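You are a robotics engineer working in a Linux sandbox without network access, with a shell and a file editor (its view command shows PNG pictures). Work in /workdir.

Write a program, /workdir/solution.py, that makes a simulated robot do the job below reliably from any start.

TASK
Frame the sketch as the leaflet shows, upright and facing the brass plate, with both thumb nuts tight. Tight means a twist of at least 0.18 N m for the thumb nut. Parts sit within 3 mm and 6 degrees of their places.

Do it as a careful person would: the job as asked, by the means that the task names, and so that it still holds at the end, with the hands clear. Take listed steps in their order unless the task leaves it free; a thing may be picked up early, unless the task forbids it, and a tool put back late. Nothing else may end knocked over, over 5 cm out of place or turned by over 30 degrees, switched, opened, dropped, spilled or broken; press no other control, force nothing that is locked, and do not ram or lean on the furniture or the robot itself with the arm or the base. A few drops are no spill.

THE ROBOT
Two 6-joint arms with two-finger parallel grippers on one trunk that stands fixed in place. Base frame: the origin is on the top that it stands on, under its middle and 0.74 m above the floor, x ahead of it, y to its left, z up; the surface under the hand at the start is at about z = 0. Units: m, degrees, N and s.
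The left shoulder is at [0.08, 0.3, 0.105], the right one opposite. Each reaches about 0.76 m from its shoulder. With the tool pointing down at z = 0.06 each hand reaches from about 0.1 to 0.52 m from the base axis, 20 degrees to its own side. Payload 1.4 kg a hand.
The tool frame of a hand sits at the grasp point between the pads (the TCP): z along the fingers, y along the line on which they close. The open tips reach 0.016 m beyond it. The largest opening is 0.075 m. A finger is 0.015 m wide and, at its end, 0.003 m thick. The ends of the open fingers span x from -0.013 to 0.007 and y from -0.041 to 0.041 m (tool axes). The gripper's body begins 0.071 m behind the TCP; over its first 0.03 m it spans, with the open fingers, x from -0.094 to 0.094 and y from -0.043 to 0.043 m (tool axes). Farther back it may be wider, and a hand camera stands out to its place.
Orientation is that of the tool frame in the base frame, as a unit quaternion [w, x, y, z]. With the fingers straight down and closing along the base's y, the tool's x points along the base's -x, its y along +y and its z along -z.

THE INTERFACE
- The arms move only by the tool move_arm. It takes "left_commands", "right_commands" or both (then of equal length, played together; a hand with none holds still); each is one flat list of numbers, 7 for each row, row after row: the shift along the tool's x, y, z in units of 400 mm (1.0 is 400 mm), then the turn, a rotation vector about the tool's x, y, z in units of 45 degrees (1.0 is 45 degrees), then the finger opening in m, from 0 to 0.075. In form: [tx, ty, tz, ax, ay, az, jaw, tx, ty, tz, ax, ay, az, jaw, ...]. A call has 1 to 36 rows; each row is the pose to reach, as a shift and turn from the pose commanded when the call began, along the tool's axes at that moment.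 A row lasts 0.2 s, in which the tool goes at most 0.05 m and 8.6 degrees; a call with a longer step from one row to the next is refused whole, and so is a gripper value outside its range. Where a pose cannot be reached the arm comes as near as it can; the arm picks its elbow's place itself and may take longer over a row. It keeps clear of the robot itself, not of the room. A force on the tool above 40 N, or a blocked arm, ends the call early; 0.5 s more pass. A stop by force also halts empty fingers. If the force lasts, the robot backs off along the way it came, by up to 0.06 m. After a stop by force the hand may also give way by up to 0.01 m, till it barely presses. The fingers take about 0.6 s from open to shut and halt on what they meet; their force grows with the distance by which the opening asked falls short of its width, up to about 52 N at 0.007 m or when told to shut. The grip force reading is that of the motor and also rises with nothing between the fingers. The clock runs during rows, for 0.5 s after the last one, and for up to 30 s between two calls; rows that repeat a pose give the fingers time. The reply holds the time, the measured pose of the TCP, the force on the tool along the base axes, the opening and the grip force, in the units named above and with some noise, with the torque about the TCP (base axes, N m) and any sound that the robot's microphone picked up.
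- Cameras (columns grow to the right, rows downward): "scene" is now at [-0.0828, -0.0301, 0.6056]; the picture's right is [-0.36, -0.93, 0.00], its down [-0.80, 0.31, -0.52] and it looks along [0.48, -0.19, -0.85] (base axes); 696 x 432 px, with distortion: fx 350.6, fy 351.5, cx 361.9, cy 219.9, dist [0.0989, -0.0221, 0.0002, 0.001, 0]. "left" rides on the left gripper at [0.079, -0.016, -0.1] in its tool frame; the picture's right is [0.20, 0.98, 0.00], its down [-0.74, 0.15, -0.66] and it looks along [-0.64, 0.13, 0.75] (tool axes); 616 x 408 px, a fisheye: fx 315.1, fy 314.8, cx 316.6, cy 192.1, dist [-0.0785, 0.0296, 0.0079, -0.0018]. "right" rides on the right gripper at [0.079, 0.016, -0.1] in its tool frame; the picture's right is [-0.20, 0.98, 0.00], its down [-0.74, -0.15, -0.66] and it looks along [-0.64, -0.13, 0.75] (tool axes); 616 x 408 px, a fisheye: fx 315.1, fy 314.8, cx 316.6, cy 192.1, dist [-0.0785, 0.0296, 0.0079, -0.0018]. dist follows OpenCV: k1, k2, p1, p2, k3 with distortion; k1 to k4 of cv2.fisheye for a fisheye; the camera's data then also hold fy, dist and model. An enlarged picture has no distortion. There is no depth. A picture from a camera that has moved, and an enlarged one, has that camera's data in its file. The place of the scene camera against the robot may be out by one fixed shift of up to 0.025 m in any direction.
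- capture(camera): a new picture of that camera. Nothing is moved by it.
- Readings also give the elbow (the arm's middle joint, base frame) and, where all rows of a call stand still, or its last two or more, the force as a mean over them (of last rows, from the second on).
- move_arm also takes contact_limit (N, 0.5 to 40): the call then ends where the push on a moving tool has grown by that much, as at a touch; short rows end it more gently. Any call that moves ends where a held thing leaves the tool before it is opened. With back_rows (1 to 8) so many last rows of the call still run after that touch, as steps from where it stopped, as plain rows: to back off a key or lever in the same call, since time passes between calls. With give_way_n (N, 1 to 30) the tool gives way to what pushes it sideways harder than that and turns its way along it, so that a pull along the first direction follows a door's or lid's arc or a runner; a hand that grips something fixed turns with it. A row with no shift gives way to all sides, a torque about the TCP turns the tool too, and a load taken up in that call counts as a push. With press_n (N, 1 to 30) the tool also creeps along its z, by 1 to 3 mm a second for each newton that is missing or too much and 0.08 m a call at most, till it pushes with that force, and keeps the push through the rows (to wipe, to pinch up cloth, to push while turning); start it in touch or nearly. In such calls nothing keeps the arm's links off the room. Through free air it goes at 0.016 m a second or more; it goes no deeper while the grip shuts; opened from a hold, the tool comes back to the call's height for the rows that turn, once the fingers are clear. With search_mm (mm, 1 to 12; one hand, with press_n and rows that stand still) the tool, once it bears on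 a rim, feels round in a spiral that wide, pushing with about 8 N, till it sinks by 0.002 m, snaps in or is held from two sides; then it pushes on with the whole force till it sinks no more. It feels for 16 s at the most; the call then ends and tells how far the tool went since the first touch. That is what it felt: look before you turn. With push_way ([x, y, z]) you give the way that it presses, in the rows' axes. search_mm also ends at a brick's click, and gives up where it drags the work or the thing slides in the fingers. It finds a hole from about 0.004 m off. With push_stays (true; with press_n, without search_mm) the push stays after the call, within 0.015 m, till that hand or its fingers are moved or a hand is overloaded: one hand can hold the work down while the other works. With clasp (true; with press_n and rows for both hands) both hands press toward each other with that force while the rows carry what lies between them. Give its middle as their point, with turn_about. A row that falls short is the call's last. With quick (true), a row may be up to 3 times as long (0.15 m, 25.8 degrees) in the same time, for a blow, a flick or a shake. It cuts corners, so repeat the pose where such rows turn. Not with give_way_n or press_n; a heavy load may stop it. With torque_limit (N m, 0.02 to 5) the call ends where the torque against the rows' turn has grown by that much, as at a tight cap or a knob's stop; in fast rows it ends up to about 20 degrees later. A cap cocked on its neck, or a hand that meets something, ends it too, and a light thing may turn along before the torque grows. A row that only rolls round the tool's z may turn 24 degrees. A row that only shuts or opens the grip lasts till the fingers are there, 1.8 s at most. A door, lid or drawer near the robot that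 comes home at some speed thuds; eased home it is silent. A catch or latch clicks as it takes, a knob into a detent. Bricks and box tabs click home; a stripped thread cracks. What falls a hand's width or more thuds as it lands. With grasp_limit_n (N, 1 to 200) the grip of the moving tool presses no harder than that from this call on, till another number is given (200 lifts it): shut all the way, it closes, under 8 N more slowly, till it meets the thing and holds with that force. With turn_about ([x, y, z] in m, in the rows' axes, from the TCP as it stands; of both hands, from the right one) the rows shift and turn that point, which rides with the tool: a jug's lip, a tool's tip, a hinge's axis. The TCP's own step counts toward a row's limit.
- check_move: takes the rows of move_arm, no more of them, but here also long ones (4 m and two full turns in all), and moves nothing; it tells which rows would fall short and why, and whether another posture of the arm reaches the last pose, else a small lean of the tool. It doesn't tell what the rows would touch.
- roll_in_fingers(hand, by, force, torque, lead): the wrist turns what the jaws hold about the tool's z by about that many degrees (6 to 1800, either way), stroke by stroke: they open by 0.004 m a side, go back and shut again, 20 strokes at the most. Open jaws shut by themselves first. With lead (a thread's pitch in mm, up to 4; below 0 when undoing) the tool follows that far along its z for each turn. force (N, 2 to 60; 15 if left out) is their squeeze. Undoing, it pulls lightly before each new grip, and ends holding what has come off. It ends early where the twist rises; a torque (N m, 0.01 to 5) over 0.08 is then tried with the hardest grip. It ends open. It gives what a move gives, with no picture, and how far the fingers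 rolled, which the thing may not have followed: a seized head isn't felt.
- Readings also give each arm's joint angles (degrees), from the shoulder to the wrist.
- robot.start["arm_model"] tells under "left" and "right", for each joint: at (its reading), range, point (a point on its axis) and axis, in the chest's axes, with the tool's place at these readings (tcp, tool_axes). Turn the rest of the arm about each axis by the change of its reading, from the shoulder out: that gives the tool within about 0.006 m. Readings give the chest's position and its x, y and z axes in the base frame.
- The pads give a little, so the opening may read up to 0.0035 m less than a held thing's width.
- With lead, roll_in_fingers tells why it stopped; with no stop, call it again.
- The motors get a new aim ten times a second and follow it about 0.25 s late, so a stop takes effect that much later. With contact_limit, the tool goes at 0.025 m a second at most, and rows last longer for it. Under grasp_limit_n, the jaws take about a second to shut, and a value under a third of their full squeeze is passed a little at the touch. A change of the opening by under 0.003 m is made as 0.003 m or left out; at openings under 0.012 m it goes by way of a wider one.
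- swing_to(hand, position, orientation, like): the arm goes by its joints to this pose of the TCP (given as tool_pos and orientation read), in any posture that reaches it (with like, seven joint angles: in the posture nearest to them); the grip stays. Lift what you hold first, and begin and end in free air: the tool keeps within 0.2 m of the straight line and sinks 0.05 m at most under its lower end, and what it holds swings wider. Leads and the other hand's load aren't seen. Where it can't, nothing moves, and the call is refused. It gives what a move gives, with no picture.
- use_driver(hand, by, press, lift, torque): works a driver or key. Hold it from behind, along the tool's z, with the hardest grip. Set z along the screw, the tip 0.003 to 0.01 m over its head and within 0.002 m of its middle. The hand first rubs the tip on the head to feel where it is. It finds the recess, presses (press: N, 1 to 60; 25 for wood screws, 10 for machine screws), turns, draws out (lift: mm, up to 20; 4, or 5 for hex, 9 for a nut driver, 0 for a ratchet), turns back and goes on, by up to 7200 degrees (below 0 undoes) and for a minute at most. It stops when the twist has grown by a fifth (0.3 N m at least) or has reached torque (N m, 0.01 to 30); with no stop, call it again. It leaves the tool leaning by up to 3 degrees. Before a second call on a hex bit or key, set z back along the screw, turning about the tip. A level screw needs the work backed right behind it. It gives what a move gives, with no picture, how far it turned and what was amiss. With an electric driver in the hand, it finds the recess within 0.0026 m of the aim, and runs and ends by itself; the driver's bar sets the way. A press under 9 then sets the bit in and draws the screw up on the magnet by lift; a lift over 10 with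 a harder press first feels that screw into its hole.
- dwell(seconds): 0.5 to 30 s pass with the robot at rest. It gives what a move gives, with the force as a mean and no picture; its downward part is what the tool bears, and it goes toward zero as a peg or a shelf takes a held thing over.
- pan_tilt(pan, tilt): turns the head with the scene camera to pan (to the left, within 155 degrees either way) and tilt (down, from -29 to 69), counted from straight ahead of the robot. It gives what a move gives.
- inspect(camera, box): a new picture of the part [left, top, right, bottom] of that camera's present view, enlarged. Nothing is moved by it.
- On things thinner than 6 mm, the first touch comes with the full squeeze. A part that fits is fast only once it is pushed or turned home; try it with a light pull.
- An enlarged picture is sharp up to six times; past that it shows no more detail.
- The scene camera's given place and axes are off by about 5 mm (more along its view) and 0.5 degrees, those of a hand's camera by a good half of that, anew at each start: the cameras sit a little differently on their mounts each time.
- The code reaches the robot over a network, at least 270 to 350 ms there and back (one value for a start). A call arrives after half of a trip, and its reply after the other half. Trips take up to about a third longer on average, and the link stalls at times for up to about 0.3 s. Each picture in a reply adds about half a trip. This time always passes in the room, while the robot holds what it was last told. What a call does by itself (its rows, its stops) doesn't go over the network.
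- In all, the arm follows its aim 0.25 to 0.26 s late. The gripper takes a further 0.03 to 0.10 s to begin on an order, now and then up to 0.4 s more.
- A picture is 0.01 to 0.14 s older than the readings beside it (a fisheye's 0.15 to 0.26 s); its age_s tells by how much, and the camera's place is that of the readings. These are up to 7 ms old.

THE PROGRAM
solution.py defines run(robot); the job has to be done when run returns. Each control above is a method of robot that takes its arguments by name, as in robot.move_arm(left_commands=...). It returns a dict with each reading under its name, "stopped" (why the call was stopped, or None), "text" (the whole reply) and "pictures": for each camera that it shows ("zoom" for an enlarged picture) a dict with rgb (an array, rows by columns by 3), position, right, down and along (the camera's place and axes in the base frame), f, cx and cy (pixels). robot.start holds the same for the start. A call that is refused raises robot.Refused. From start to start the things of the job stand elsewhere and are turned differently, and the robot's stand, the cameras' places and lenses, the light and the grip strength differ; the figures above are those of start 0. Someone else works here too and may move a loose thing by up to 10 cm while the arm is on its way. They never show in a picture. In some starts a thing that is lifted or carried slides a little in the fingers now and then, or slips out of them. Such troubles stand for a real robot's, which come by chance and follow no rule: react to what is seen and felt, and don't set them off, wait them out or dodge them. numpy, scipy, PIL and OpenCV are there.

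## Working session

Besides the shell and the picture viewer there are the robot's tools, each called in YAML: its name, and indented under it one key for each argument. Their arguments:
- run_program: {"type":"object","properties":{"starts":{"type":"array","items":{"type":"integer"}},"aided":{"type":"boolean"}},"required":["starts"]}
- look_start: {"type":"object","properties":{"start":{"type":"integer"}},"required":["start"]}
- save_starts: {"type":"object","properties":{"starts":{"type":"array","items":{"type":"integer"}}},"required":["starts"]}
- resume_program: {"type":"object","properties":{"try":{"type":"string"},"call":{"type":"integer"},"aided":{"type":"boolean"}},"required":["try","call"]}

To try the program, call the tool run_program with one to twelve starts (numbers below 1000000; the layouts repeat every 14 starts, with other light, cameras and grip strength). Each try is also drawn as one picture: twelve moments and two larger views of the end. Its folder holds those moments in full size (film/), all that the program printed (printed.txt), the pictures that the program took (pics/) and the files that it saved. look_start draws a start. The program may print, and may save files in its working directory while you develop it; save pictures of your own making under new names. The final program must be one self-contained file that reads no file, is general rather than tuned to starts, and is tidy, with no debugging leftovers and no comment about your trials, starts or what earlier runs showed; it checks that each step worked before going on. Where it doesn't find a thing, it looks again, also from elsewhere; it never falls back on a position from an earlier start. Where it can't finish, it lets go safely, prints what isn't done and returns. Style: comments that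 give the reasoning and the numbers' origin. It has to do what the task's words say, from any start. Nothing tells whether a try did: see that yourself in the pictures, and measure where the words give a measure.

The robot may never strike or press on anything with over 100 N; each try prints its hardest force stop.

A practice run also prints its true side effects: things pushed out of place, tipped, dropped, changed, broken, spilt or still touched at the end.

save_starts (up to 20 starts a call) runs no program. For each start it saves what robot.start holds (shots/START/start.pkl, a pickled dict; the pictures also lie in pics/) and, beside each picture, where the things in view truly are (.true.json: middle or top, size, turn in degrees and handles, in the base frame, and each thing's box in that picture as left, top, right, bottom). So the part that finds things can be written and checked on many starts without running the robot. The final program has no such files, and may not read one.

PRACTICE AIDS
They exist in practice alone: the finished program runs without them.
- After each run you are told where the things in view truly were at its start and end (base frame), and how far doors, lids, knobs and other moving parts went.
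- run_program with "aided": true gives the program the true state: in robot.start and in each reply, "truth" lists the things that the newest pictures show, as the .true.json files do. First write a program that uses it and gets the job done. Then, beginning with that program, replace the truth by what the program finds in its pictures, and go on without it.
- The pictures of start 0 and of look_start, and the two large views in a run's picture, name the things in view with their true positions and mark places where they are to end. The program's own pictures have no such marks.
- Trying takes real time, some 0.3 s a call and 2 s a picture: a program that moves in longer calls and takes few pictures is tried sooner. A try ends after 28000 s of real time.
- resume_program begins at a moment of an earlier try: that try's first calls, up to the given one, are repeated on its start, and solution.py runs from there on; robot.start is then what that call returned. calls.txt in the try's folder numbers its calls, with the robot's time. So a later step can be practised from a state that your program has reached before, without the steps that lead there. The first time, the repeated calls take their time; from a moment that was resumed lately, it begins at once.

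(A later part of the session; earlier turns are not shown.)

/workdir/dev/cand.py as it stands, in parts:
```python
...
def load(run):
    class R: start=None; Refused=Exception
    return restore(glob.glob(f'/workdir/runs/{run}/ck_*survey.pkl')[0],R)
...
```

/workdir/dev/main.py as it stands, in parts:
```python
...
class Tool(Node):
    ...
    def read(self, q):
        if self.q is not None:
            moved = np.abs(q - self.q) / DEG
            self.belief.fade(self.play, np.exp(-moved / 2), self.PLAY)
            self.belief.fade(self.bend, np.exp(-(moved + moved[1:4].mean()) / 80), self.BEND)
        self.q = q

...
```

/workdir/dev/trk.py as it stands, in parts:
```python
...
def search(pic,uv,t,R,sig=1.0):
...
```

View /workdir/runs/048_start107/film.png

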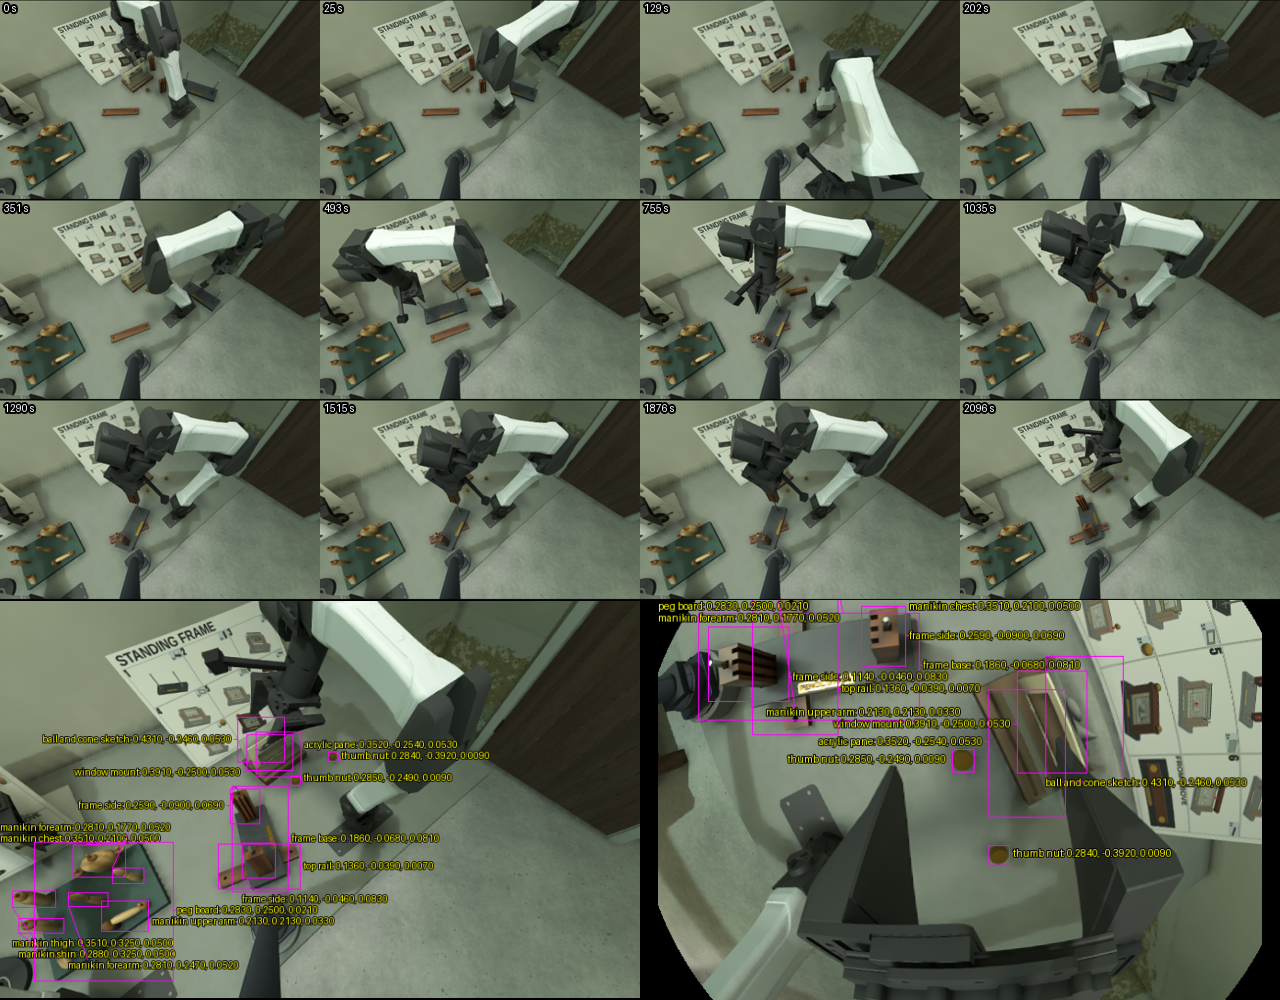

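```bash
cd /workdir && grep -n "" runs/048_start101/log.txt | sed -n '/\[69[5-9] /,$p' | grep -v "see .* True" | cut -c1-420 | head -24; grep -n "stroke" runs/048_start101/log.txt
```

```text
693:[695 1548s]   turned 10 5.67 [0.02, -0.09, -0.02] [0.3, -0.2, 10.3] 0.0246
694:[696 1550s]   turned 10 5.67 [0.04, -0.2, 0.01] [-0.5, -0.1, 11.1] 0.0246
695:[697 1553s]   turned 10 5.67 [-0.02, -0.05, -0.01] [-0.3, 0.4, 9.7] 0.0246
696:[698 1555s]   turned 10 5.67 [-0.07, -0.16, 0.04] [-0.5, 0.2, 9.2] 0.0246
697:[699 1557s]   turned 10 5.67 [0.02, 0.07, 0.08] [1.1, 0.2, 9.0] 0.0246
698:[700 1559s]   turned 10 5.67 [0.18, 0.13, 0.03] [1.4, -1.2, 8.6] 0.0246
699:[701 1562s]   turned 10 5.67 [0.21, 0.2, 0.06] [1.4, -0.3, 8.2] 0.0246
700:[702 1564s]   turned 10 5.67 [-0.07, -0.02, 0.09] [0.8, -0.1, 8.9] 0.0243
701:[703 1566s]   turned 10 5.67 [0.0, -0.01, 0.21] [2.1, 0.0, 9.0] 0.0243
702:[704 1568s]   turned 10 5.67 [-0.06, 0.1, 0.38] [1.6, 0.6, 10.3] 0.0243
703:[705 1570s]   turned 0 5.67 [-0.19, 0.07, 0.24] [1.5, -0.7, 0.4] 0.0243
704:[707 1572s] move_arm | None | right hand out of reach, approached as far as the arm can: row 7 (row 7: joint 4 at its end (1 is at the shoulder); short by 0.007 m and 0.0 degrees) ; right joints allow a turn about the tool's z of: [10.0, -180.0]
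705:[707 1572s] TROUBLE the arm fell short
706:[709 1573s] move_arm | None | right hand out of reach, approached as far as the arm can: row 1 (row 1: joint 4 at its end (1 is at the shoulder); short by 0.007 m and 1.0 degrees) ; right joints allow a turn about the tool's z of: [10.0, -180.0]
707:[709 1573s] TROUBLE the arm fell short
708:[711 1574s] move_arm | None | right hand out of reach, approached as far as the arm can: row 1 (row 1: joint 4 at its end (1 is at the shoulder); short by 0.009 m and 3.0 degrees) ; right joints allow a turn about the tool's z of: [10.0, -180.0]
709:[711 1574s] TROUBLE the arm fell short
710:[713 1575s] move_arm | None | right hand out of reach, approached as far as the arm can: row 1 (row 1: joint 4 at its end (1 is at the shoulder); short by 0.007 m and 2.0 degrees) ; right joints allow a turn about the tool's z of: [10.0, -180.0]
711:[713 1575s] TROUBLE the arm fell short
712:[715 1576s] move_arm | None | right hand out of reach, approached as far as the arm can: row 1 (row 1: joint 4 at its end (1 is at the shoulder); short by 0.008 m and 1.0 degrees) ; right joints allow a turn about the tool's z of: [10.0, -180.0]
713:[715 1576s] TROUBLE the arm fell short
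714:[717 1577s] move_arm | None | right hand out of reach, approached as far as the arm can: row 1 (row 1: joint 4 at its end (1 is at the shoulder); short by 0.007 m and 2.0 degrees) ; right joints allow a turn about the tool's z of: [10.0, -180.0]
715:[717 1577s] TROUBLE the arm fell short
716:[719 1578s] move_arm | None | right hand out of reach, approached as far as the arm can: row 1 (row 1: joint 4 at its end (1 is at the shoulder); short by 0.007 m and 1.0 degrees) ; right joints allow a turn about the tool's z of: [10.0, -180.0]
468:[428 1055s] stroke 160
610:[587 1361s] stroke 170
```

```bash
cd /workdir && sed -n '/^\[47[5-9] /,$p' runs/048_start111/log.txt | cut -c1-200 | grep -v "turned" | head -90
```

```text
[484 1208s]    WIDER scene base ['q0.19 n238', 'q0.19 n239']
[484 1208s]    see scene base False n239 q0.19 s3 c0.06 [-2.9 -2.7 -1.1] [ 0.  -0.  -0.8]
[485 1209s]    WIDER scene base ['q0.22 n260', 'q0.21 n292']
[485 1209s]    see scene base False n292 q0.21 s12 c0.12 [ -6.4 -16.8  -0.8] [ 0.1 -1.2 -0.8]
[485 1209s] TROUBLE the base isn't where it was
[488 1211s]    see scene rack True n459 q0.76 s3 c1.00 [ 0.   0.1 -0. ] [ 0. -0. -0.]
[489 1212s]    WIDER scene thumb nut ['q0.20 n125', 'q0.24 n123']
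[489 1212s]    see scene thumb nut False n123 q0.24 s21 c0.53 [-1.   9.  -1.7] [-0.4  0.  -0.1]
[490 1213s]    see scene thumb nut True n123 q0.92 s20 c1.00 [-3.9 22.  -0. ] [-0.  -0.  -0.5]
[491 1214s]    see scene rack True n281 q0.90 s0 c1.00 [-0. -0. -0.] [0. 0. 0.]
[491 1214s]   confirm scene base False [156. -40.   0.] [ 0.  0. 54.] rests 1 
[491 1214s]   confirm scene base False [ 116. -272.    0.] [  0.   0. 150.] rests 1 
[493 1216s]   confirm scene base False [156. -40.   0.] [ 0.  0. 54.] rests 1 
[494 1218s]   confirm scene top rail False [204. -56.   0.] [ 0.  0. 54.] rests 1 e-51/q0.37/s2/c1.00
[495 1219s]    see right rack True n210 q0.97 s1 c1.00 [ 0.   0.6 -0.4] [-0.   0.1 -0.2]
[497 1221s]    see right rack True n381 q0.98 s2 c1.00 [ 0.1 -0.5 -0.1] [-0.1  0.1 -0.2]
[499 1223s]    see right rack True n245 q0.85 s0 c1.00 [-0.7 -0.4 -0. ] [-0.   0.   0.1]
[501 1225s]    see right rack True n242 q0.98 s1 c1.00 [-0.  -0.5 -0.7] [-0.  -0.1  0.1]
[503 1226s]    see scene rack True n281 q0.90 s0 c1.00 [-0. -0. -0.] [0. 0. 0.]
[503 1227s]   confirm scene base False [  60. -304.    0.] [ 0.  0. 90.] rests 1 
[504 1228s]   confirm scene top rail False [216. -24.   0.] [ 0.  0. 60.] rests 1 e-95/q0.35/s2/c1.00
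[505 1229s]    see right rack True n160 q0.98 s1 c1.00 [-0.1 -0.3 -0.5] [-0.  -0.1  0. ]
[505 1230s]   confirm scene base False [152. -36.   0.] [ 0.  0. 54.] rests 1 
[506 1231s]   confirm scene top rail False [224. -12.   0.] [ 0.  0. 60.] rests 1 e-74/q0.36/s4/c0.95
[507 1237s]   confirm scene side False [ 112. -100.    0.] [ 0.  0. 90.] rests 1 e76/q0.47/s1/c0.89 e66/q0.44/s1/c1.00 e40/q0.42/s5/c1.00 e21/q0.41/s10/c1.00
[508 1242s]   confirm scene side False [ 112. -100.    0.] [ 0.  0. 90.] rests 1 e82/q0.47/s1/c0.91 e59/q0.43/s0/c1.00 e35/q0.43/s2/c0.93 e15/q0.41/s5/c1.00
[509 1246s]   confirm scene thumb nut True [280.  48.   0.] [ 0.  0. 45.] rests 3 e115/q0.63/s3/c1.00 e100/q0.60/s4/c1.00 e96/q0.62/s2/c0.99 e94/q0.57/s2/c1.00
[510 1248s]   confirm scene base True [152. -36.   0.] [ 0.  0. 54.] rests 1 e882/q0.74/s1/c0.47 e707/q0.69/s0/c0.61
[510 1249s]   confirm scene top rail False [192.  16.   0.] [ 0.  0. 42.] rests 1 
[510 1249s]   confirm scene top rail False [212. -56.   0.] [ 0.  0. 54.] rests 1 
[512 1253s]   confirm right top rail False [212. -56.   0.] [ 0.  0. 54.] rests 1 e97/q0.49/s32/c1.00
[513 1254s]   confirm scene top rail False [ 508. -328.    0.] [ 0.  0. 96.] rests 1 e6/q0.40/s12/c0.56
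[515 1257s]   confirm right top rail False [ 508. -328.    0.] [ 0.  0. 96.] rests 1 e28/q0.41/s4/c0.39
[516 1258s]   confirm scene top rail False [268.  20.   0.] [ 0.  0. 54.] rests 1 e35/q0.43/s16/c0.44
[518 1261s]   confirm right top rail False [268.  20.   0.] [ 0.  0. 54.] rests 1 e-252/q0.19/s35/c0.00
[518 1261s]   confirm scene side False [216.  44.   0.] [ 0.  0. 90.] rests 1 
[520 1267s]   confirm right side False [216.  44.   0.] [ 0.  0. 90.] rests 1 e172/q0.54/s11/c1.00 e84/q0.46/s8/c0.96 e79/q0.48/s15/c0.85 e67/q0.44/s7/c0.90
[520 1267s]   confirm scene side False [ 140. -112.    0.] [0. 0. 0.] rests 1 
[522 1272s]   confirm right side False [ 140. -112.    0.] [0. 0. 0.] rests 1 e13/q0.41/s27/c0.84 e-42/q0.37/s16/c0.87 e-42/q0.38/s25/c0.87 e-71/q0.35/s11/c0.97
[523 1277s]   confirm scene side False [ 88. -64.   0.] [0. 0. 0.] rests 1 e53/q0.44/s35/c0.83 e9/q0.41/s17/c0.72 e8/q0.41/s20/c0.90 e7/q0.41/s17/c0.85
[525 1282s]   confirm right side False [ 88. -64.   0.] [0. 0. 0.] rests 1 e15/q0.42/s41/c0.98 e-52/q0.35/s31/c0.94 e-79/q0.35/s36/c0.83 e-89/q0.34/s27/c0.89
[525 1282s]   confirm scene side False [196. -36.   0.] [0. 0. 0.] rests 1 
[526 1284s]   confirm right side False [196. -36.   0.] [0. 0. 0.] rests 1 
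[526 1284s]   confirm scene side False [216.  44.   0.] [ 0.  0. 90.] rests 1 
[527 1285s]   confirm right side False [216.  44.   0.] [ 0.  0. 90.] rests 1 
[527 1285s]   confirm scene side False [ 140. -112.    0.] [0. 0. 0.] rests 1 
[529 1290s]   confirm right side False [ 140. -112.    0.] [0. 0. 0.] rests 1 e27/q0.41/s24/c0.83 e0/q0.40/s27/c0.85 e-42/q0.36/s10/c0.94 e-72/q0.34/s20/c0.84
[530 1295s]   confirm scene side False [ 88. -64.   0.] [0. 0. 0.] rests 1 e25/q0.42/s34/c0.89 e11/q0.41/s16/c0.85 e-21/q0.37/s20/c0.87 e-23/q0.38/s26/c0.80
[532 1301s]   confirm right side False [ 88. -64.   0.] [0. 0. 0.] rests 1 e23/q0.42/s31/c0.93 e15/q0.41/s35/c0.93 e-64/q0.34/s39/c0.91 e-76/q0.33/s26/c0.85
[532 1301s]   confirm scene side False [216.  -4.   0.] [0. 0. 0.] rests 1 
[533 1302s]   confirm right side False [216.  -4.   0.] [0. 0. 0.] rests 1 
[535 1304s]    WIDER scene base ['q0.65 n208', 'q0.70 n202']
[535 1304s]    see scene base True n202 q0.70 s0 c0.37 [ 0.8 -0.4  0.2] [-0.1  0.1  0. ]
[535 1304s]    see scene rack True n51 q0.88 s0 c1.00 [ 0. -0. -0.] [-0. -0.  0.]
[535 1305s]   confirm scene top rail False [256. -24.   0.] [ 0.  0. 90.] rests 1 
[536 1306s]    WIDER right base ['q0.70 n287', 'q0.70 n284']
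[536 1306s]    see right base True n284 q0.70 s2 c0.41 [ 0.7 -1.3  2. ] [ 0.5 -0.4  0.3]
[538 1309s]    WIDER right base ['q0.41 n313', 'q0.48 n322']
[538 1309s]    see right base False n322 q0.48 s1 c0.27 [-0.2  2.  -0.2] [-0.  -0.2 -0.2]
[538 1309s]    see right rack True n326 q0.96 s3 c1.00 [ 1.2  0.4 -0.6] [-0.1  0.1 -0.3]
[540 1311s]    see right base True n194 q0.73 s1 c0.51 [ 0.5  0.4 -0.4] [ 0.  -0.1 -0. ]
[540 1311s]    see right rack True n395 q0.93 s2 c1.00 [-0.3  0.5  0.5] [0.1 0.  0.1]
[542 1313s]    see right base True n228 q0.73 s0 c0.48 [-0.1 -0.3  0.1] [-0.  0.  0.]
[542 1313s]    see right rack True n214 q0.96 s1 c1.00 [-0.4  0.2  0.1] [ 0.  -0.   0.1]
[544 1315s]    WIDER scene base ['q0.67 n248', 'q0.71 n241']
[544 1315s]    see scene base True n241 q0.71 s2 c0.40 [ 1.3 -0.5  0.7] [-0.5  0.9  0.2]
[544 1315s]    see scene rack True n281 q0.91 s0 c1.00 [ 0. -0. -0.] [0. 0. 0.]
[544 1315s]   confirm scene top rail False [200.  12.   0.] [ 0.  0. 36.] rests 1 
[545 1316s]    see right base True n180 q0.77 s1 c0.44 [-0.1  0.8 -0.2] [ 0.  -0.  -0.1]
[545 1316s]    see right rack True n226 q0.98 s1 c1.00 [ 0.1 -0.2 -0.3] [-0.1  0.  -0. ]
[545 1317s]   confirm scene top rail False [200.  12.   0.] [ 0.  0. 36.] rests 1 
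[545 1318s]   confirm scene side False [212.  44.   0.] [ 0.  0. 90.] rests 1 
[545 1318s]   confirm scene side False [212.  44.   0.] [ 0.  0. 90.] rests 1 
[545 1319s]   confirm scene top rail False [200.  12.   0.] [ 0.  0. 36.] rests 1 
[546 1320s]   confirm scene top rail False [272. -16.   0.] [  0.   0. 108.] rests 1 e-78/q0.26/s19/c0.41
[547 1322s]   confirm right top rail False [272. -16.   0.] [  0.   0. 108.] rests 1 
[547 1323s]   confirm scene side False [212.  44.   0.] [ 0.  0. 90.] rests 1 
[549 1327s]   confirm right side False [212.  44.   0.] [ 0.  0. 90.] rests 1 e143/q0.50/s10/c0.92 e139/q0.48/s14/c0.89 e123/q0.51/s11/c0.85 e53/q0.43/s6/c0.89
[550 1332s]   confirm scene side False [ 132. -120.    0.] [ 0.  0. 90.] rests 1 e62/q0.45/s21/c1.00 e57/q0.49/s18/c0.89 e51/q0.48/s20/c0.89 e51/q0.47/s25/c1.00
[552 1338s]   confirm right side False [ 132. -120.    0.] [ 0.  0. 90.] rests 1 e49/q0.45/s24/c0.98 e19/q0.41/s16/c1.00 e18/q0.41/s14/c1.00 e13/q0.40/s25/c0.97
[553 1343s]   confirm scene side False [240.  56.   0.] [ 0.  0. 90.] rests 1 e127/q0.54/s32/c0.80 e105/q0.52/s29/c0.78 e90/q0.50/s25/c0.67 e89/q0.50/s25/c0.81
[555 1349s]   confirm right side False [240.  56.   0.] [ 0.  0. 90.] rests 1 e95/q0.45/s35/c0.62 e82/q0.44/s38/c0.47 e59/q0.43/s25/c0.46 e27/q0.41/s42/c0.66
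[555 1349s]   confirm scene side False [208. -12.   0.] [0. 0. 0.] rests 1 
[556 1350s]   confirm right side False [208. -12.   0.] [0. 0. 0.] rests 1 
[556 1351s]   confirm scene side False [212.  44.   0.] [ 0.  0. 90.] rests 1 
[557 1352s]   confirm right side False [212.  44.   0.] [ 0.  0. 90.] rests 1 
[558 1356s]   confirm scene side False [ 132. -120.    0.] [ 0.  0. 90.] rests 1 e111/q0.57/s18/c0.88 e57/q0.48/s22/c0.88 e21/q0.42/s20/c1.00 e15/q0.43/s20/c1.00
[560 1362s]   confirm right side False [ 132. -120.    0.] [ 0.  0. 90.] rests 1 e197/q0.49/s13/c0.96 e42/q0.43/s19/c0.97 e37/q0.42/s13/c1.00 e-3/q0.40/s20/c0.98
[560 1362s]   confirm scene side False [208. -12.   0.] [0. 0. 0.] rests 1 
[562 1368s]   confirm right side False [208. -12.   0.] [0. 0. 0.] rests 1 e28/q0.41/s14/c1.00 e-11/q0.39/s13/c1.00 e-40/q0.38/s29/c1.00 e-102/q0.35/s15/c1.00
```

```bash
cd /workdir && sed -n '/^\[46[5-9] /,/^\[485/p' runs/048_start111/log.txt | cut -c1-200 | head -50; tail -22 runs/048_start111/log.txt | cut -c1-160; dev/v 048_start111 4 480 pics/482 pics/477 0484 0485 0490 0509 0510_ 0538_ 
```

```text
[465 1172s]   turned 10 5.78 [-0.06, 0.05, 0.02] [0.0, -1.9, 5.8] 0.0248
[466 1174s]   turned 10 5.78 [-0.15, 0.13, 0.03] [0.8, -0.2, 9.3] 0.0248
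[467 1176s]   turned 10 5.78 [-0.18, 0.18, -0.01] [1.0, 1.6, 9.1] 0.0248
[468 1178s]   turned 10 5.78 [-0.17, 0.25, 0.01] [0.3, -1.2, 8.0] 0.0248
[469 1180s]   turned 10 5.78 [-0.27, 0.24, 0.04] [2.0, 0.0, 7.7] 0.0248
[470 1182s]   turned 10 5.78 [-0.22, 0.22, -0.03] [0.5, -0.9, 6.3] 0.0248
[471 1184s]   turned 10 5.78 [0.05, -0.16, -0.01] [-0.5, -0.8, 8.2] 0.0248
[472 1186s]   turned 10 5.78 [0.0, 0.01, 0.07] [0.0, -0.9, 7.5] 0.0248
[473 1188s]   turned 10 5.78 [-0.01, 0.02, 0.06] [-0.7, -0.8, 8.6] 0.0248
[474 1190s]   turned 10 5.78 [0.11, 0.2, 0.13] [0.8, -1.5, 7.7] 0.0248
[475 1192s]   turned 10 5.78 [0.09, 0.28, 0.22] [0.9, -0.9, 9.0] 0.0242
[476 1194s]   turned 10 5.78 [0.04, -0.01, 0.26] [0.6, -1.0, 7.2] 0.0242
[477 1196s]   turned 10 5.78 [0.28, 0.12, 0.27] [1.5, -1.5, 7.7] 0.0242
[478 1198s]   turned 10 5.78 [0.39, 0.14, 0.21] [1.9, -1.5, 9.9] 0.0242
[479 1200s]   turned 10 5.78 [0.57, -0.1, 0.2] [0.6, -2.1, 8.1] 0.0245
[480 1202s]   turned 10 5.78 [0.5, -0.14, 0.17] [-0.2, -1.2, 8.9] 0.0245
[481 1204s]   turned 0 5.78 [0.45, -0.1, 0.16] [0.5, -2.0, -1.1] 0.0245
[484 1208s]    WIDER scene base ['q0.19 n238', 'q0.19 n239']
[484 1208s]    see scene base False n239 q0.19 s3 c0.06 [-2.9 -2.7 -1.1] [ 0.  -0.  -0.8]
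[485 1209s]    WIDER scene base ['q0.22 n260', 'q0.21 n292']
[553 1343s]   confirm scene side False [240.  56.   0.] [ 0.  0. 90.] rests 1 e127/q0.54/s32/c0.80 e105/q0.52/s29/c0.78 e90/q0.50/s25/c0.67 e89/q0.50/s25/c0.81
[555 1349s]   confirm right side False [240.  56.   0.] [ 0.  0. 90.] rests 1 e95/q0.45/s35/c0.62 e82/q0.44/s38/c0.47 e59/q0.43/s25/c0.46 e27/q0.41/s42/c0.66
[555 1349s]   confirm scene side False [208. -12.   0.] [0. 0. 0.] rests 1 
[556 1350s]   confirm right side False [208. -12.   0.] [0. 0. 0.] rests 1 
[556 1351s]   confirm scene side False [212.  44.   0.] [ 0.  0. 90.] rests 1 
[557 1352s]   confirm right side False [212.  44.   0.] [ 0.  0. 90.] rests 1 
[558 1356s]   confirm scene side False [ 132. -120.    0.] [ 0.  0. 90.] rests 1 e111/q0.57/s18/c0.88 e57/q0.48/s22/c0.88 e21/q0.42/s20/c1.00 e15/q0.43/s20/c1.0
[560 1362s]   confirm right side False [ 132. -120.    0.] [ 0.  0. 90.] rests 1 e197/q0.49/s13/c0.96 e42/q0.43/s19/c0.97 e37/q0.42/s13/c1.00 e-3/q0.40/s20/c0.9
[560 1362s]   confirm scene side False [208. -12.   0.] [0. 0. 0.] rests 1 
[562 1368s]   confirm right side False [208. -12.   0.] [0. 0. 0.] rests 1 e28/q0.41/s14/c1.00 e-11/q0.39/s13/c1.00 e-40/q0.38/s29/c1.00 e-102/q0.35/s15/c1.00
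[563 1372s]   confirm scene side False [240.  56.   0.] [ 0.  0. 90.] rests 1 e159/q0.58/s33/c0.76 e132/q0.55/s33/c0.80 e130/q0.53/s32/c0.83 e106/q0.58/s29/c0.9
[565 1377s]   confirm right side False [240.  56.   0.] [ 0.  0. 90.] rests 1 e-77/q0.35/s39/c0.77 e-113/q0.32/s33/c0.86 e-115/q0.34/s32/c0.67 e-118/q0.32/s32/c
[565 1377s] CRASH Traceback (most recent call last):
  File "/workdir/dev/harness.py", line 84, in drive
    log('STEP',name); j.attempt(*st); j.done=i+1; checkpoint(j,'s%d'%j.done)
                      ~~~~~~~~~^^^^^
  File "/workdir/dev/main.py", line 2222, in attempt
    return step(*arguments)
  File "/workdir/dev/main.py", line 2131, in tighten_nut
    nut = next(nut for nut in self.nuts if nut.parent is base and nut.local[0, 3] * end > 0)
StopIteration

8
```

View /tmp/a.png

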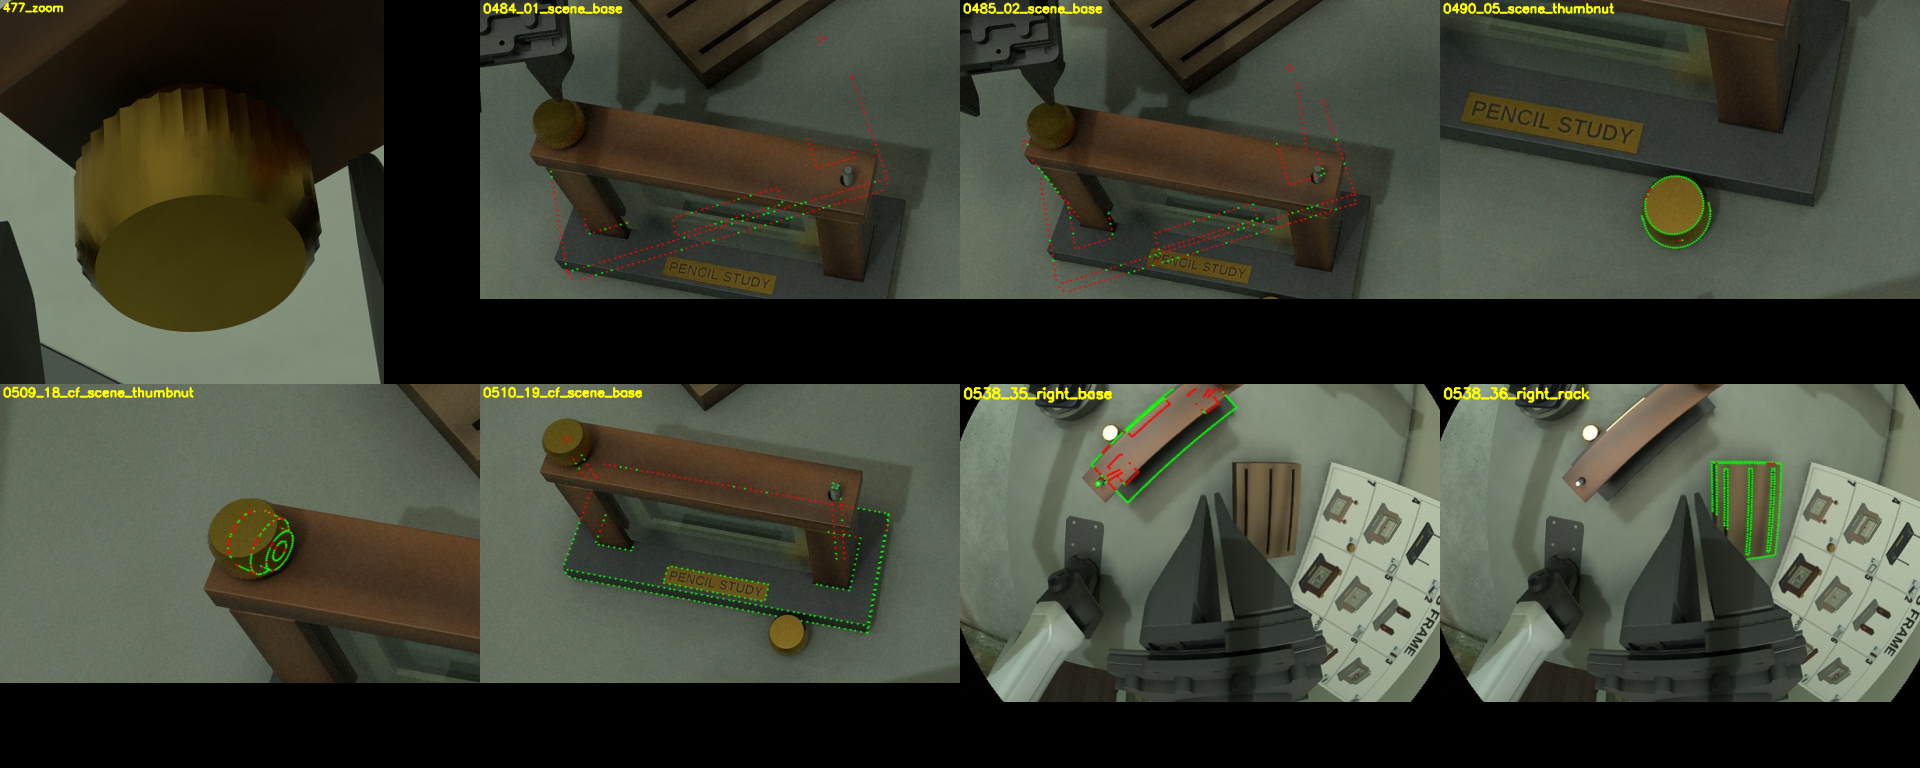

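```bash
cd /workdir && cat > dev/tw.py <<'E'
import glob,re,sys
for r in sys.argv[1:]:
  for d in sorted(glob.glob('/workdir/runs/%s*'%r)):
    try: L=open(d+'/log.txt').read().split('\n')
    except: continue
    tw=[];out=[]
    for l in L:
        m=re.search(r'turned (\d+) ([\d.]+) \[(.*?)\] \[(.*?)\]',l)
        if m and 0<int(m[1])<=10: tw.append((eval(m[3]),eval(m[4])))
        elif tw and 'see scene base' in l and tw[-1][0][2]>.12:
            y=re.findall(r'\[([^\]]*)\]',l)[-1].split()[-1]
            free=[t[0][2] for t in tw[-12:-4]]
            print(d[14:].ljust(13),'free %.2f'%(sum(free)/max(len(free),1)),' '.join('%.2f'%t[0][2] for t in tw[-5:]),'push %.0f'%tw[-1][1][2],'tilt %.2f'%(tw[-1][0][0]**2+tw[-1][0][1]**2)**.5,'yaw',y,'True' in l); tw=[]
E
python dev/tw.py 041 042 046 048
```

```text
041_start10   free 0.03 0.05 0.09 0.26 0.28 0.30 push 11 tilt 0.13 yaw -0.3 True
041_start10   free 0.03 0.04 0.10 0.18 0.36 0.42 push 10 tilt 0.27 yaw -0.4 True
041_start2    free 0.03 0.06 0.07 0.13 0.30 0.45 push 8 tilt 0.07 yaw -0.3 True
041_start2    free 0.00 0.00 0.03 0.13 0.32 0.32 push 10 tilt 0.15 yaw 0.3 True
041_start3    free 0.03 0.06 0.07 0.20 0.33 0.43 push 11 tilt 0.15 yaw -0.8 True
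041_start3    free 0.02 0.08 0.04 0.12 0.27 0.37 push 9 tilt 0.28 yaw -0.5 True
041_start4    free 0.01 -0.01 0.08 0.15 0.24 0.38 push 8 tilt 0.15 yaw 0.1 True
042_start11   free 0.02 0.09 0.19 0.25 0.30 0.44 push 9 tilt 0.14 yaw -1.8 True
042_start12   free 0.01 0.03 0.12 0.16 0.23 0.49 push 11 tilt 0.11 yaw -0.1 True
042_start12   free 0.04 0.09 0.18 0.06 0.32 0.47 push 6 tilt 0.08 yaw -0.3 True
042_start13   free 0.04 0.15 0.10 0.21 0.10 0.36 push 7 tilt 0.13 yaw -0.7 True
042_start13   free 0.01 0.05 0.09 0.09 0.25 0.36 push 8 tilt 0.04 yaw -0.2 True
042_start6    free 0.04 0.07 0.11 0.16 0.32 0.40 push 10 tilt 0.18 yaw -0.5 True
042_start6    free 0.04 0.04 0.12 0.23 0.11 0.34 push 6 tilt 0.04 yaw 0.5 True
042_start7    free 0.02 0.07 0.03 0.07 0.20 0.37 push 8 tilt 0.11 yaw -0.2 True
042_start7    free 0.05 0.09 0.19 0.32 0.09 0.46 push 6 tilt 0.12 yaw -0.3 True
046_start11   free 0.03 0.05 0.08 0.18 0.27 0.32 push 11 tilt 0.19 yaw 0.3 True
046_start11   free 0.03 0.13 0.24 0.29 0.08 0.35 push 6 tilt 0.04 yaw -0.1 True
046_start14   free 0.04 0.06 0.15 0.20 0.06 0.34 push 8 tilt 0.19 yaw -0. True
046_start14   free 0.03 0.08 0.08 0.14 0.24 0.38 push 9 tilt 0.09 yaw -0.3 True
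046_start15   free 0.02 0.01 0.09 0.13 0.21 0.37 push 9 tilt 0.14 yaw -4.4 True
046_start15   free 0.03 0.05 0.13 0.14 0.24 0.42 push 8 tilt 0.05 yaw 0.2 True
046_start16   free 0.03 0.08 0.06 0.18 0.27 0.37 push 9 tilt 0.19 yaw -0.1 True
046_start16   free 0.03 0.08 0.10 0.07 0.29 0.50 push 8 tilt 0.16 yaw 0.1 True
046_start17   free 0.03 0.01 0.06 0.12 0.29 0.44 push 8 tilt 0.17 yaw -0.7 True
046_start17   free 0.03 0.07 0.03 0.11 0.24 0.33 push 9 tilt 0.12 yaw 0.1 True
046_start18   free 0.04 0.08 0.19 0.19 0.20 0.44 push 6 tilt 0.11 yaw 0.4 True
046_start18   free 0.03 0.07 0.07 0.08 0.20 0.33 push 9 tilt 0.07 yaw -0.4 True
046_start19   free 0.00 0.01 0.00 0.09 0.22 0.34 push 10 tilt 0.11 yaw -0.3 True
046_start19   free 0.00 0.04 0.06 0.17 0.32 0.43 push 7 tilt 0.34 yaw 0.7 True
046_start9    free 0.05 0.07 0.26 0.12 0.22 0.36 push 8 tilt 0.19 yaw -0.7 True
046_start9    free 0.01 0.12 0.09 0.18 0.21 0.46 push 9 tilt 0.16 yaw -0.4 True
048_start101  free 0.04 0.05 0.08 0.09 0.25 0.38 push 9 tilt 0.33 yaw -0.3 True
048_start105  free 0.03 0.09 0.18 0.17 0.27 0.37 push 7 tilt 0.21 yaw -0.2 True
048_start105  free 0.04 0.03 0.10 0.10 0.19 0.33 push 9 tilt 0.14 yaw -0.2 True
048_start106  free 0.01 0.03 0.05 0.11 0.26 0.35 push 10 tilt 0.20 yaw -0.2 True
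048_start106  free 0.02 0.02 0.01 0.11 0.21 0.48 push 8 tilt 0.01 yaw 0.3 True
048_start109  free 0.05 0.07 0.13 0.20 0.32 0.42 push 10 tilt 0.23 yaw -0.7 True
048_start109  free 0.04 0.04 0.11 0.17 0.32 0.30 push 9 tilt 0.16 yaw -0.7 True
048_start110  free 0.04 0.12 0.07 0.16 0.30 0.42 push 8 tilt 0.16 yaw -1. True
048_start110  free 0.05 0.05 0.03 0.09 0.18 0.37 push 8 tilt 0.38 yaw -0.3 True
048_start111  free 0.09 0.26 0.27 0.21 0.20 0.17 push 9 tilt 0.52 yaw -0.8 False
048_start112  free 0.02 0.06 0.12 0.08 0.19 0.36 push 9 tilt 0.02 yaw -0.2 True
048_start112  free 0.04 0.02 0.05 0.15 0.30 0.50 push 8 tilt 0.07 yaw -0.1 True
048_start113  free 0.04 0.08 0.05 0.12 0.30 0.33 push 10 tilt 0.21 yaw -0.3 True
048_start113  free 0.00 0.09 0.08 0.23 0.32 0.51 push 7 tilt 0.05 yaw -0.5 True
048_start114  free 0.01 0.05 0.06 0.16 0.30 0.44 push 9 tilt 0.13 yaw -0.5 True
048_start114  free 0.02 0.07 0.07 0.08 0.27 0.32 push 10 tilt 0.13 yaw 0.2 True
048_start115  free 0.02 0.03 0.14 0.20 0.28 0.34 push 10 tilt 0.16 yaw -0.6 True
048_start115  free -0.02 -0.03 0.03 0.07 0.10 0.33 push 8 tilt 0.13 yaw 0.1 True
```

```bash
cd /workdir && grep -h "out of reach" runs/*/log.txt runs/*/printed.txt | cut -c1-330 | sed -E 's/^\[[0-9]+ [0-9]+s\] //' | sort | uniq -c | sort -rn | head -12; python - <<'E'
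import pickle
s=pickle.load(open('/workdir/shots/0/start.pkl','rb'))
print([(j['at'],j['range']) for j in s['arm_model']['right']['joints']] if 'joints' in s['arm_model']['right'] else s['arm_model']['right'])
E
sed -n 704,712p runs/048_start101/calls.txt
cat > solution.py <<'E'
import numpy as np
def run(robot):
    def mv(zs,tag):
        r=robot.move_arm(right_commands=[x for z in zs for x in (0,0,z/400,0,0,0,.075)])
        print(tag,r['time_s'],r['right_tool_pos'],r['right_joint angles'],r['stopped'],[l for l in r['text'].split('\n') if 'reach' in l])
    mv([0],'start')
    mv([-10*k for k in range(1,16)],'up150')
    mv([0,0,0,0],'stay')
    mv([2,4,6,8],'down8')
    mv([0,0,0,0],'stay')
    mv([5*k for k in range(1,9)],'down40')
    mv([-10*k for k in range(1,8)]+[-70+10*k for k in range(1,8)],'up70 and back')
    mv([0,0,0,0],'stay')
E
```

```text
      2 move_arm | None | right hand out of reach, approached as far as the arm can: row 1 (row 1: joint 4 at its end (1 is at the shoulder); short by 0.007 m and 2.0 degrees) ; right joints allow a turn about the tool's z of: [10.0, -180.0]
      2 move_arm | None | right hand out of reach, approached as far as the arm can: row 1 (row 1: joint 4 at its end (1 is at the shoulder); short by 0.007 m and 1.0 degrees) ; right joints allow a turn about the tool's z of: [10.0, -180.0]
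      1 move_arm | None | right hand out of reach, approached as far as the arm can: row 9 (row 9: joint 4 at its end (1 is at the shoulder); short by 0.005 m and 0.0 degrees) ; right joints allow a turn about the tool's z of: [150.0, -90.0]
      1 move_arm | None | right hand out of reach, approached as far as the arm can: row 7 (row 7: joint 4 at its end (1 is at the shoulder); short by 0.007 m and 0.0 degrees) ; right joints allow a turn about the tool's z of: [10.0, -180.0]
      1 move_arm | None | right hand out of reach, approached as far as the arm can: row 5 (row 5: joint 4 at its end (1 is at the shoulder); short by 0.005 m and 0.0 degrees) ; right joints allow a turn about the tool's z of: [10.0, -60.0]
      1 move_arm | None | right hand out of reach, approached as far as the arm can: row 4 (row 4: joint 4 at its end (1 is at the shoulder); short by 0.006 m and 1.0 degrees) ; right joints allow a turn about the tool's z of: [90.0, -20.0]
      1 move_arm | None | right hand out of reach, approached as far as the arm can: row 15 (row 15: joint 4 at its end (1 is at the shoulder); short by 0.005 m and 3.0 degrees) ; right joints allow a turn about the tool's z of: [150.0, -100.0]
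      1 move_arm | None | right hand out of reach, approached as far as the arm can: row 1 (row 1: joint 4 at its end (1 is at the shoulder); short by 0.018 m and 6.0 degrees) ; right joints allow a turn about the tool's z of: [150.0, -90.0]
      1 move_arm | None | right hand out of reach, approached as far as the arm can: row 1 (row 1: joint 4 at its end (1 is at the shoulder); short by 0.013 m and 5.0 degrees) ; right joints allow a turn about the tool's z of: [10.0, -60.0]
      1 move_arm | None | right hand out of reach, approached as far as the arm can: row 1 (row 1: joint 4 at its end (1 is at the shoulder); short by 0.009 m and 3.0 degrees) ; right joints allow a turn about the tool's z of: [150.0, -90.0]
      1 move_arm | None | right hand out of reach, approached as far as the arm can: row 1 (row 1: joint 4 at its end (1 is at the shoulder); short by 0.009 m and 3.0 degrees) ; right joints allow a turn about the tool's z of: [10.0, -180.0]
      1 move_arm | None | right hand out of reach, approached as far as the arm can: row 1 (row 1: joint 4 at its end (1 is at the shoulder); short by 0.009 m and 2.0 degrees) ; right joints allow a turn about the tool's z of: [10.0, -170.0]
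{'at': [0.45, 25.67, 0.0, 73.67, 81.77, 89.41, 0.75], 'range': [[-148.0, 173.0], [-88.0, 118.0], [0.0, 0.0], [2.0, 175.0], [-88.0, 88.0], [2.0, 178.0], [-118.0, 118.0]], 'point': [[0.06, -0.3, -0.0409], [0.08, -0.2998, 0.0], [0.08, -0.2998, 0.0], [0.1944, -0.2989, 0.238], [0.4459, -0.297, 0.2574], [0.4839, -0.2967, 0.1826], [0.4437, -0.2966, 0.1481]], 'axis': [[0.0, 0.0, 1.0], [-0.0078, 1.0, 0.0], [0.0, 0.0, 0.0], [-0.0078, 1.0, 0.0], [-0.0078, 1.0, 0.0], [-0.9998, -0.0078, 0.0195], [-0.0196, 0.0102, -0.9998]], 'slides': [False, False, False, False, False, False, False], 'tcp': [0.3972, -0.2951, 0.018], 'tool_axes': [[-0.9998, 0.0054, 0.0197], [0.0056, 0.9999, 0.0101], [-0.0196, 0.0102, -0.9998]]}
704 1923.1 s move_arm
705 1925.3 s move_arm
706 1927.4 s move_arm
707 1929.8 s move_arm
708 1931.7 s move_arm
709 1933.0 s move_arm
710 1935.0 s move_arm
711 1936.3 s move_arm
712 1938.4 s move_arm
```

run_program:
  starts: [0]
  aided: true

```text
start 0: the program ran to its end; ended at 13 s after 8 calls; force stops 0; side effects: none; picture: runs/049_start0/film.png
truly, at the start (base frame, m): frame base middle [0.248, -0.14, 0.073], turned -89.0 degrees; frame side middle [0.163, -0.452, 0.051], turned -73.0 degrees; frame side middle [0.151, -0.144, 0.018], turned 126.0 degrees; ball and cone sketch middle [0.419, -0.072, 0.053], turned -84.0 degrees; window mount middle [0.379, -0.076, 0.053], turned -84.0 degrees; acrylic pane middle [0.34, -0.08, 0.053], turned -84.0 degrees; top rail middle [0.186, 0.103, 0.007], turned -9.0 degrees; thumb nut middle [0.113, -0.113, 0.009], turned -145.0 degrees; thumb nut middle [0.361, -0.305, 0.009], turned 15.0 degrees; manikin chest middle [0.351, 0.31, 0.05], turned -90.0 degrees; manikin forearm middle [0.281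, 0.277, 0.052], turned -90.0 degrees; manikin forearm middle [0.281, 0.347, 0.052], turned -90.0 degrees; manikin thigh middle [0.351, 0.425, 0.05], turned -90.0 degrees; peg board middle [0.283, 0.35, 0.021], turned -90.0 degrees; manikin shin middle [0.288, 0.425, 0.05], turned -90.0 degrees; manikin upper arm middle [0.213, 0.313, 0.033], turned -90.0 degrees
truly, at the end (base frame, m): frame base middle [0.248, -0.14, 0.073], turned -89.0 degrees; frame side middle [0.163, -0.452, 0.051], turned -73.0 degrees; frame side middle [0.151, -0.144, 0.018], turned 126.0 degrees; ball and cone sketch middle [0.419, -0.072, 0.053], turned -84.0 degrees; window mount middle [0.379, -0.076, 0.053], turned -84.0 degrees; acrylic pane middle [0.34, -0.08, 0.053], turned -84.0 degrees; top rail middle [0.186, 0.103, 0.007], turned -9.0 degrees; thumb nut middle [0.113, -0.113, 0.009], turned -145.0 degrees; thumb nut middle [0.361, -0.305, 0.009], turned 15.0 degrees; manikin chest middle [0.351, 0.31, 0.05], turned -90.0 degrees; manikin forearm middle [0.281, 0.277, 0.052], turned -90.0 degrees; manikin forearm middle [0.281, 0.347, 0.052], turned -90.0 degrees; manikin thigh middle [0.351, 0.425, 0.05], turned -90.0 degrees; peg board middle [0.283, 0.35, 0.021], turned -90.0 degrees; manikin shin middle [0.288, 0.425, 0.05], turned -90.0 degrees; manikin upper arm middle [0.213, 0.313, 0.033], turned -90.0 degrees
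start 0.9 [0.397, -0.2949, 0.123] [0.5, 25.7, 0.0, 73.7, 81.8, 89.4, 0.8] None []
up150 2.3 [0.3969, -0.2949, 0.1475] [0.5, 25.9, 0.0, 67.5, 87.2, 89.4, 0.8] None ['right hand out of reach, approached as far as the arm can: row 3 (row 3: joint 4 at its end (1 is at the shoulder); short by 0.005 m and 0.0 degrees)']
stay 3.9 [0.3955, -0.2948, 0.1481] [0.5, 25.9, 0.0, 67.5, 87.5, 89.4, 0.8] None []
down8 5.5 [0.3967, -0.2951, 0.1454] [0.4, 25.8, 0.0, 68.3, 86.6, 89.4, 0.8] None []
stay 7.2 [0.3968, -0.2951, 0.1452] [0.4, 25.8, 0.0, 68.3, 86.6, 89.4, 0.8] None []
down40 9.6 [0.3961, -0.2944, 0.1024] [0.5, 25.5, 0.0, 78.6, 77.3, 89.4, 0.8] None []
up70 and back 11.7 [0.3968, -0.2954, 0.1466] [0.4, 25.9, 0.0, 67.9, 86.9, 89.4, 0.8] None ['right hand out of reach, approached as far as the arm can: row 6 (row 6: joint 4 at its end (1 is at the shoulder); short by 0.01 m and 0.0 degrees)']
stay 13.3 [0.3966, -0.2954, 0.1468] [0.4, 25.9, 0.0, 67.9, 87.0, 89.4, 0.8] None []
```

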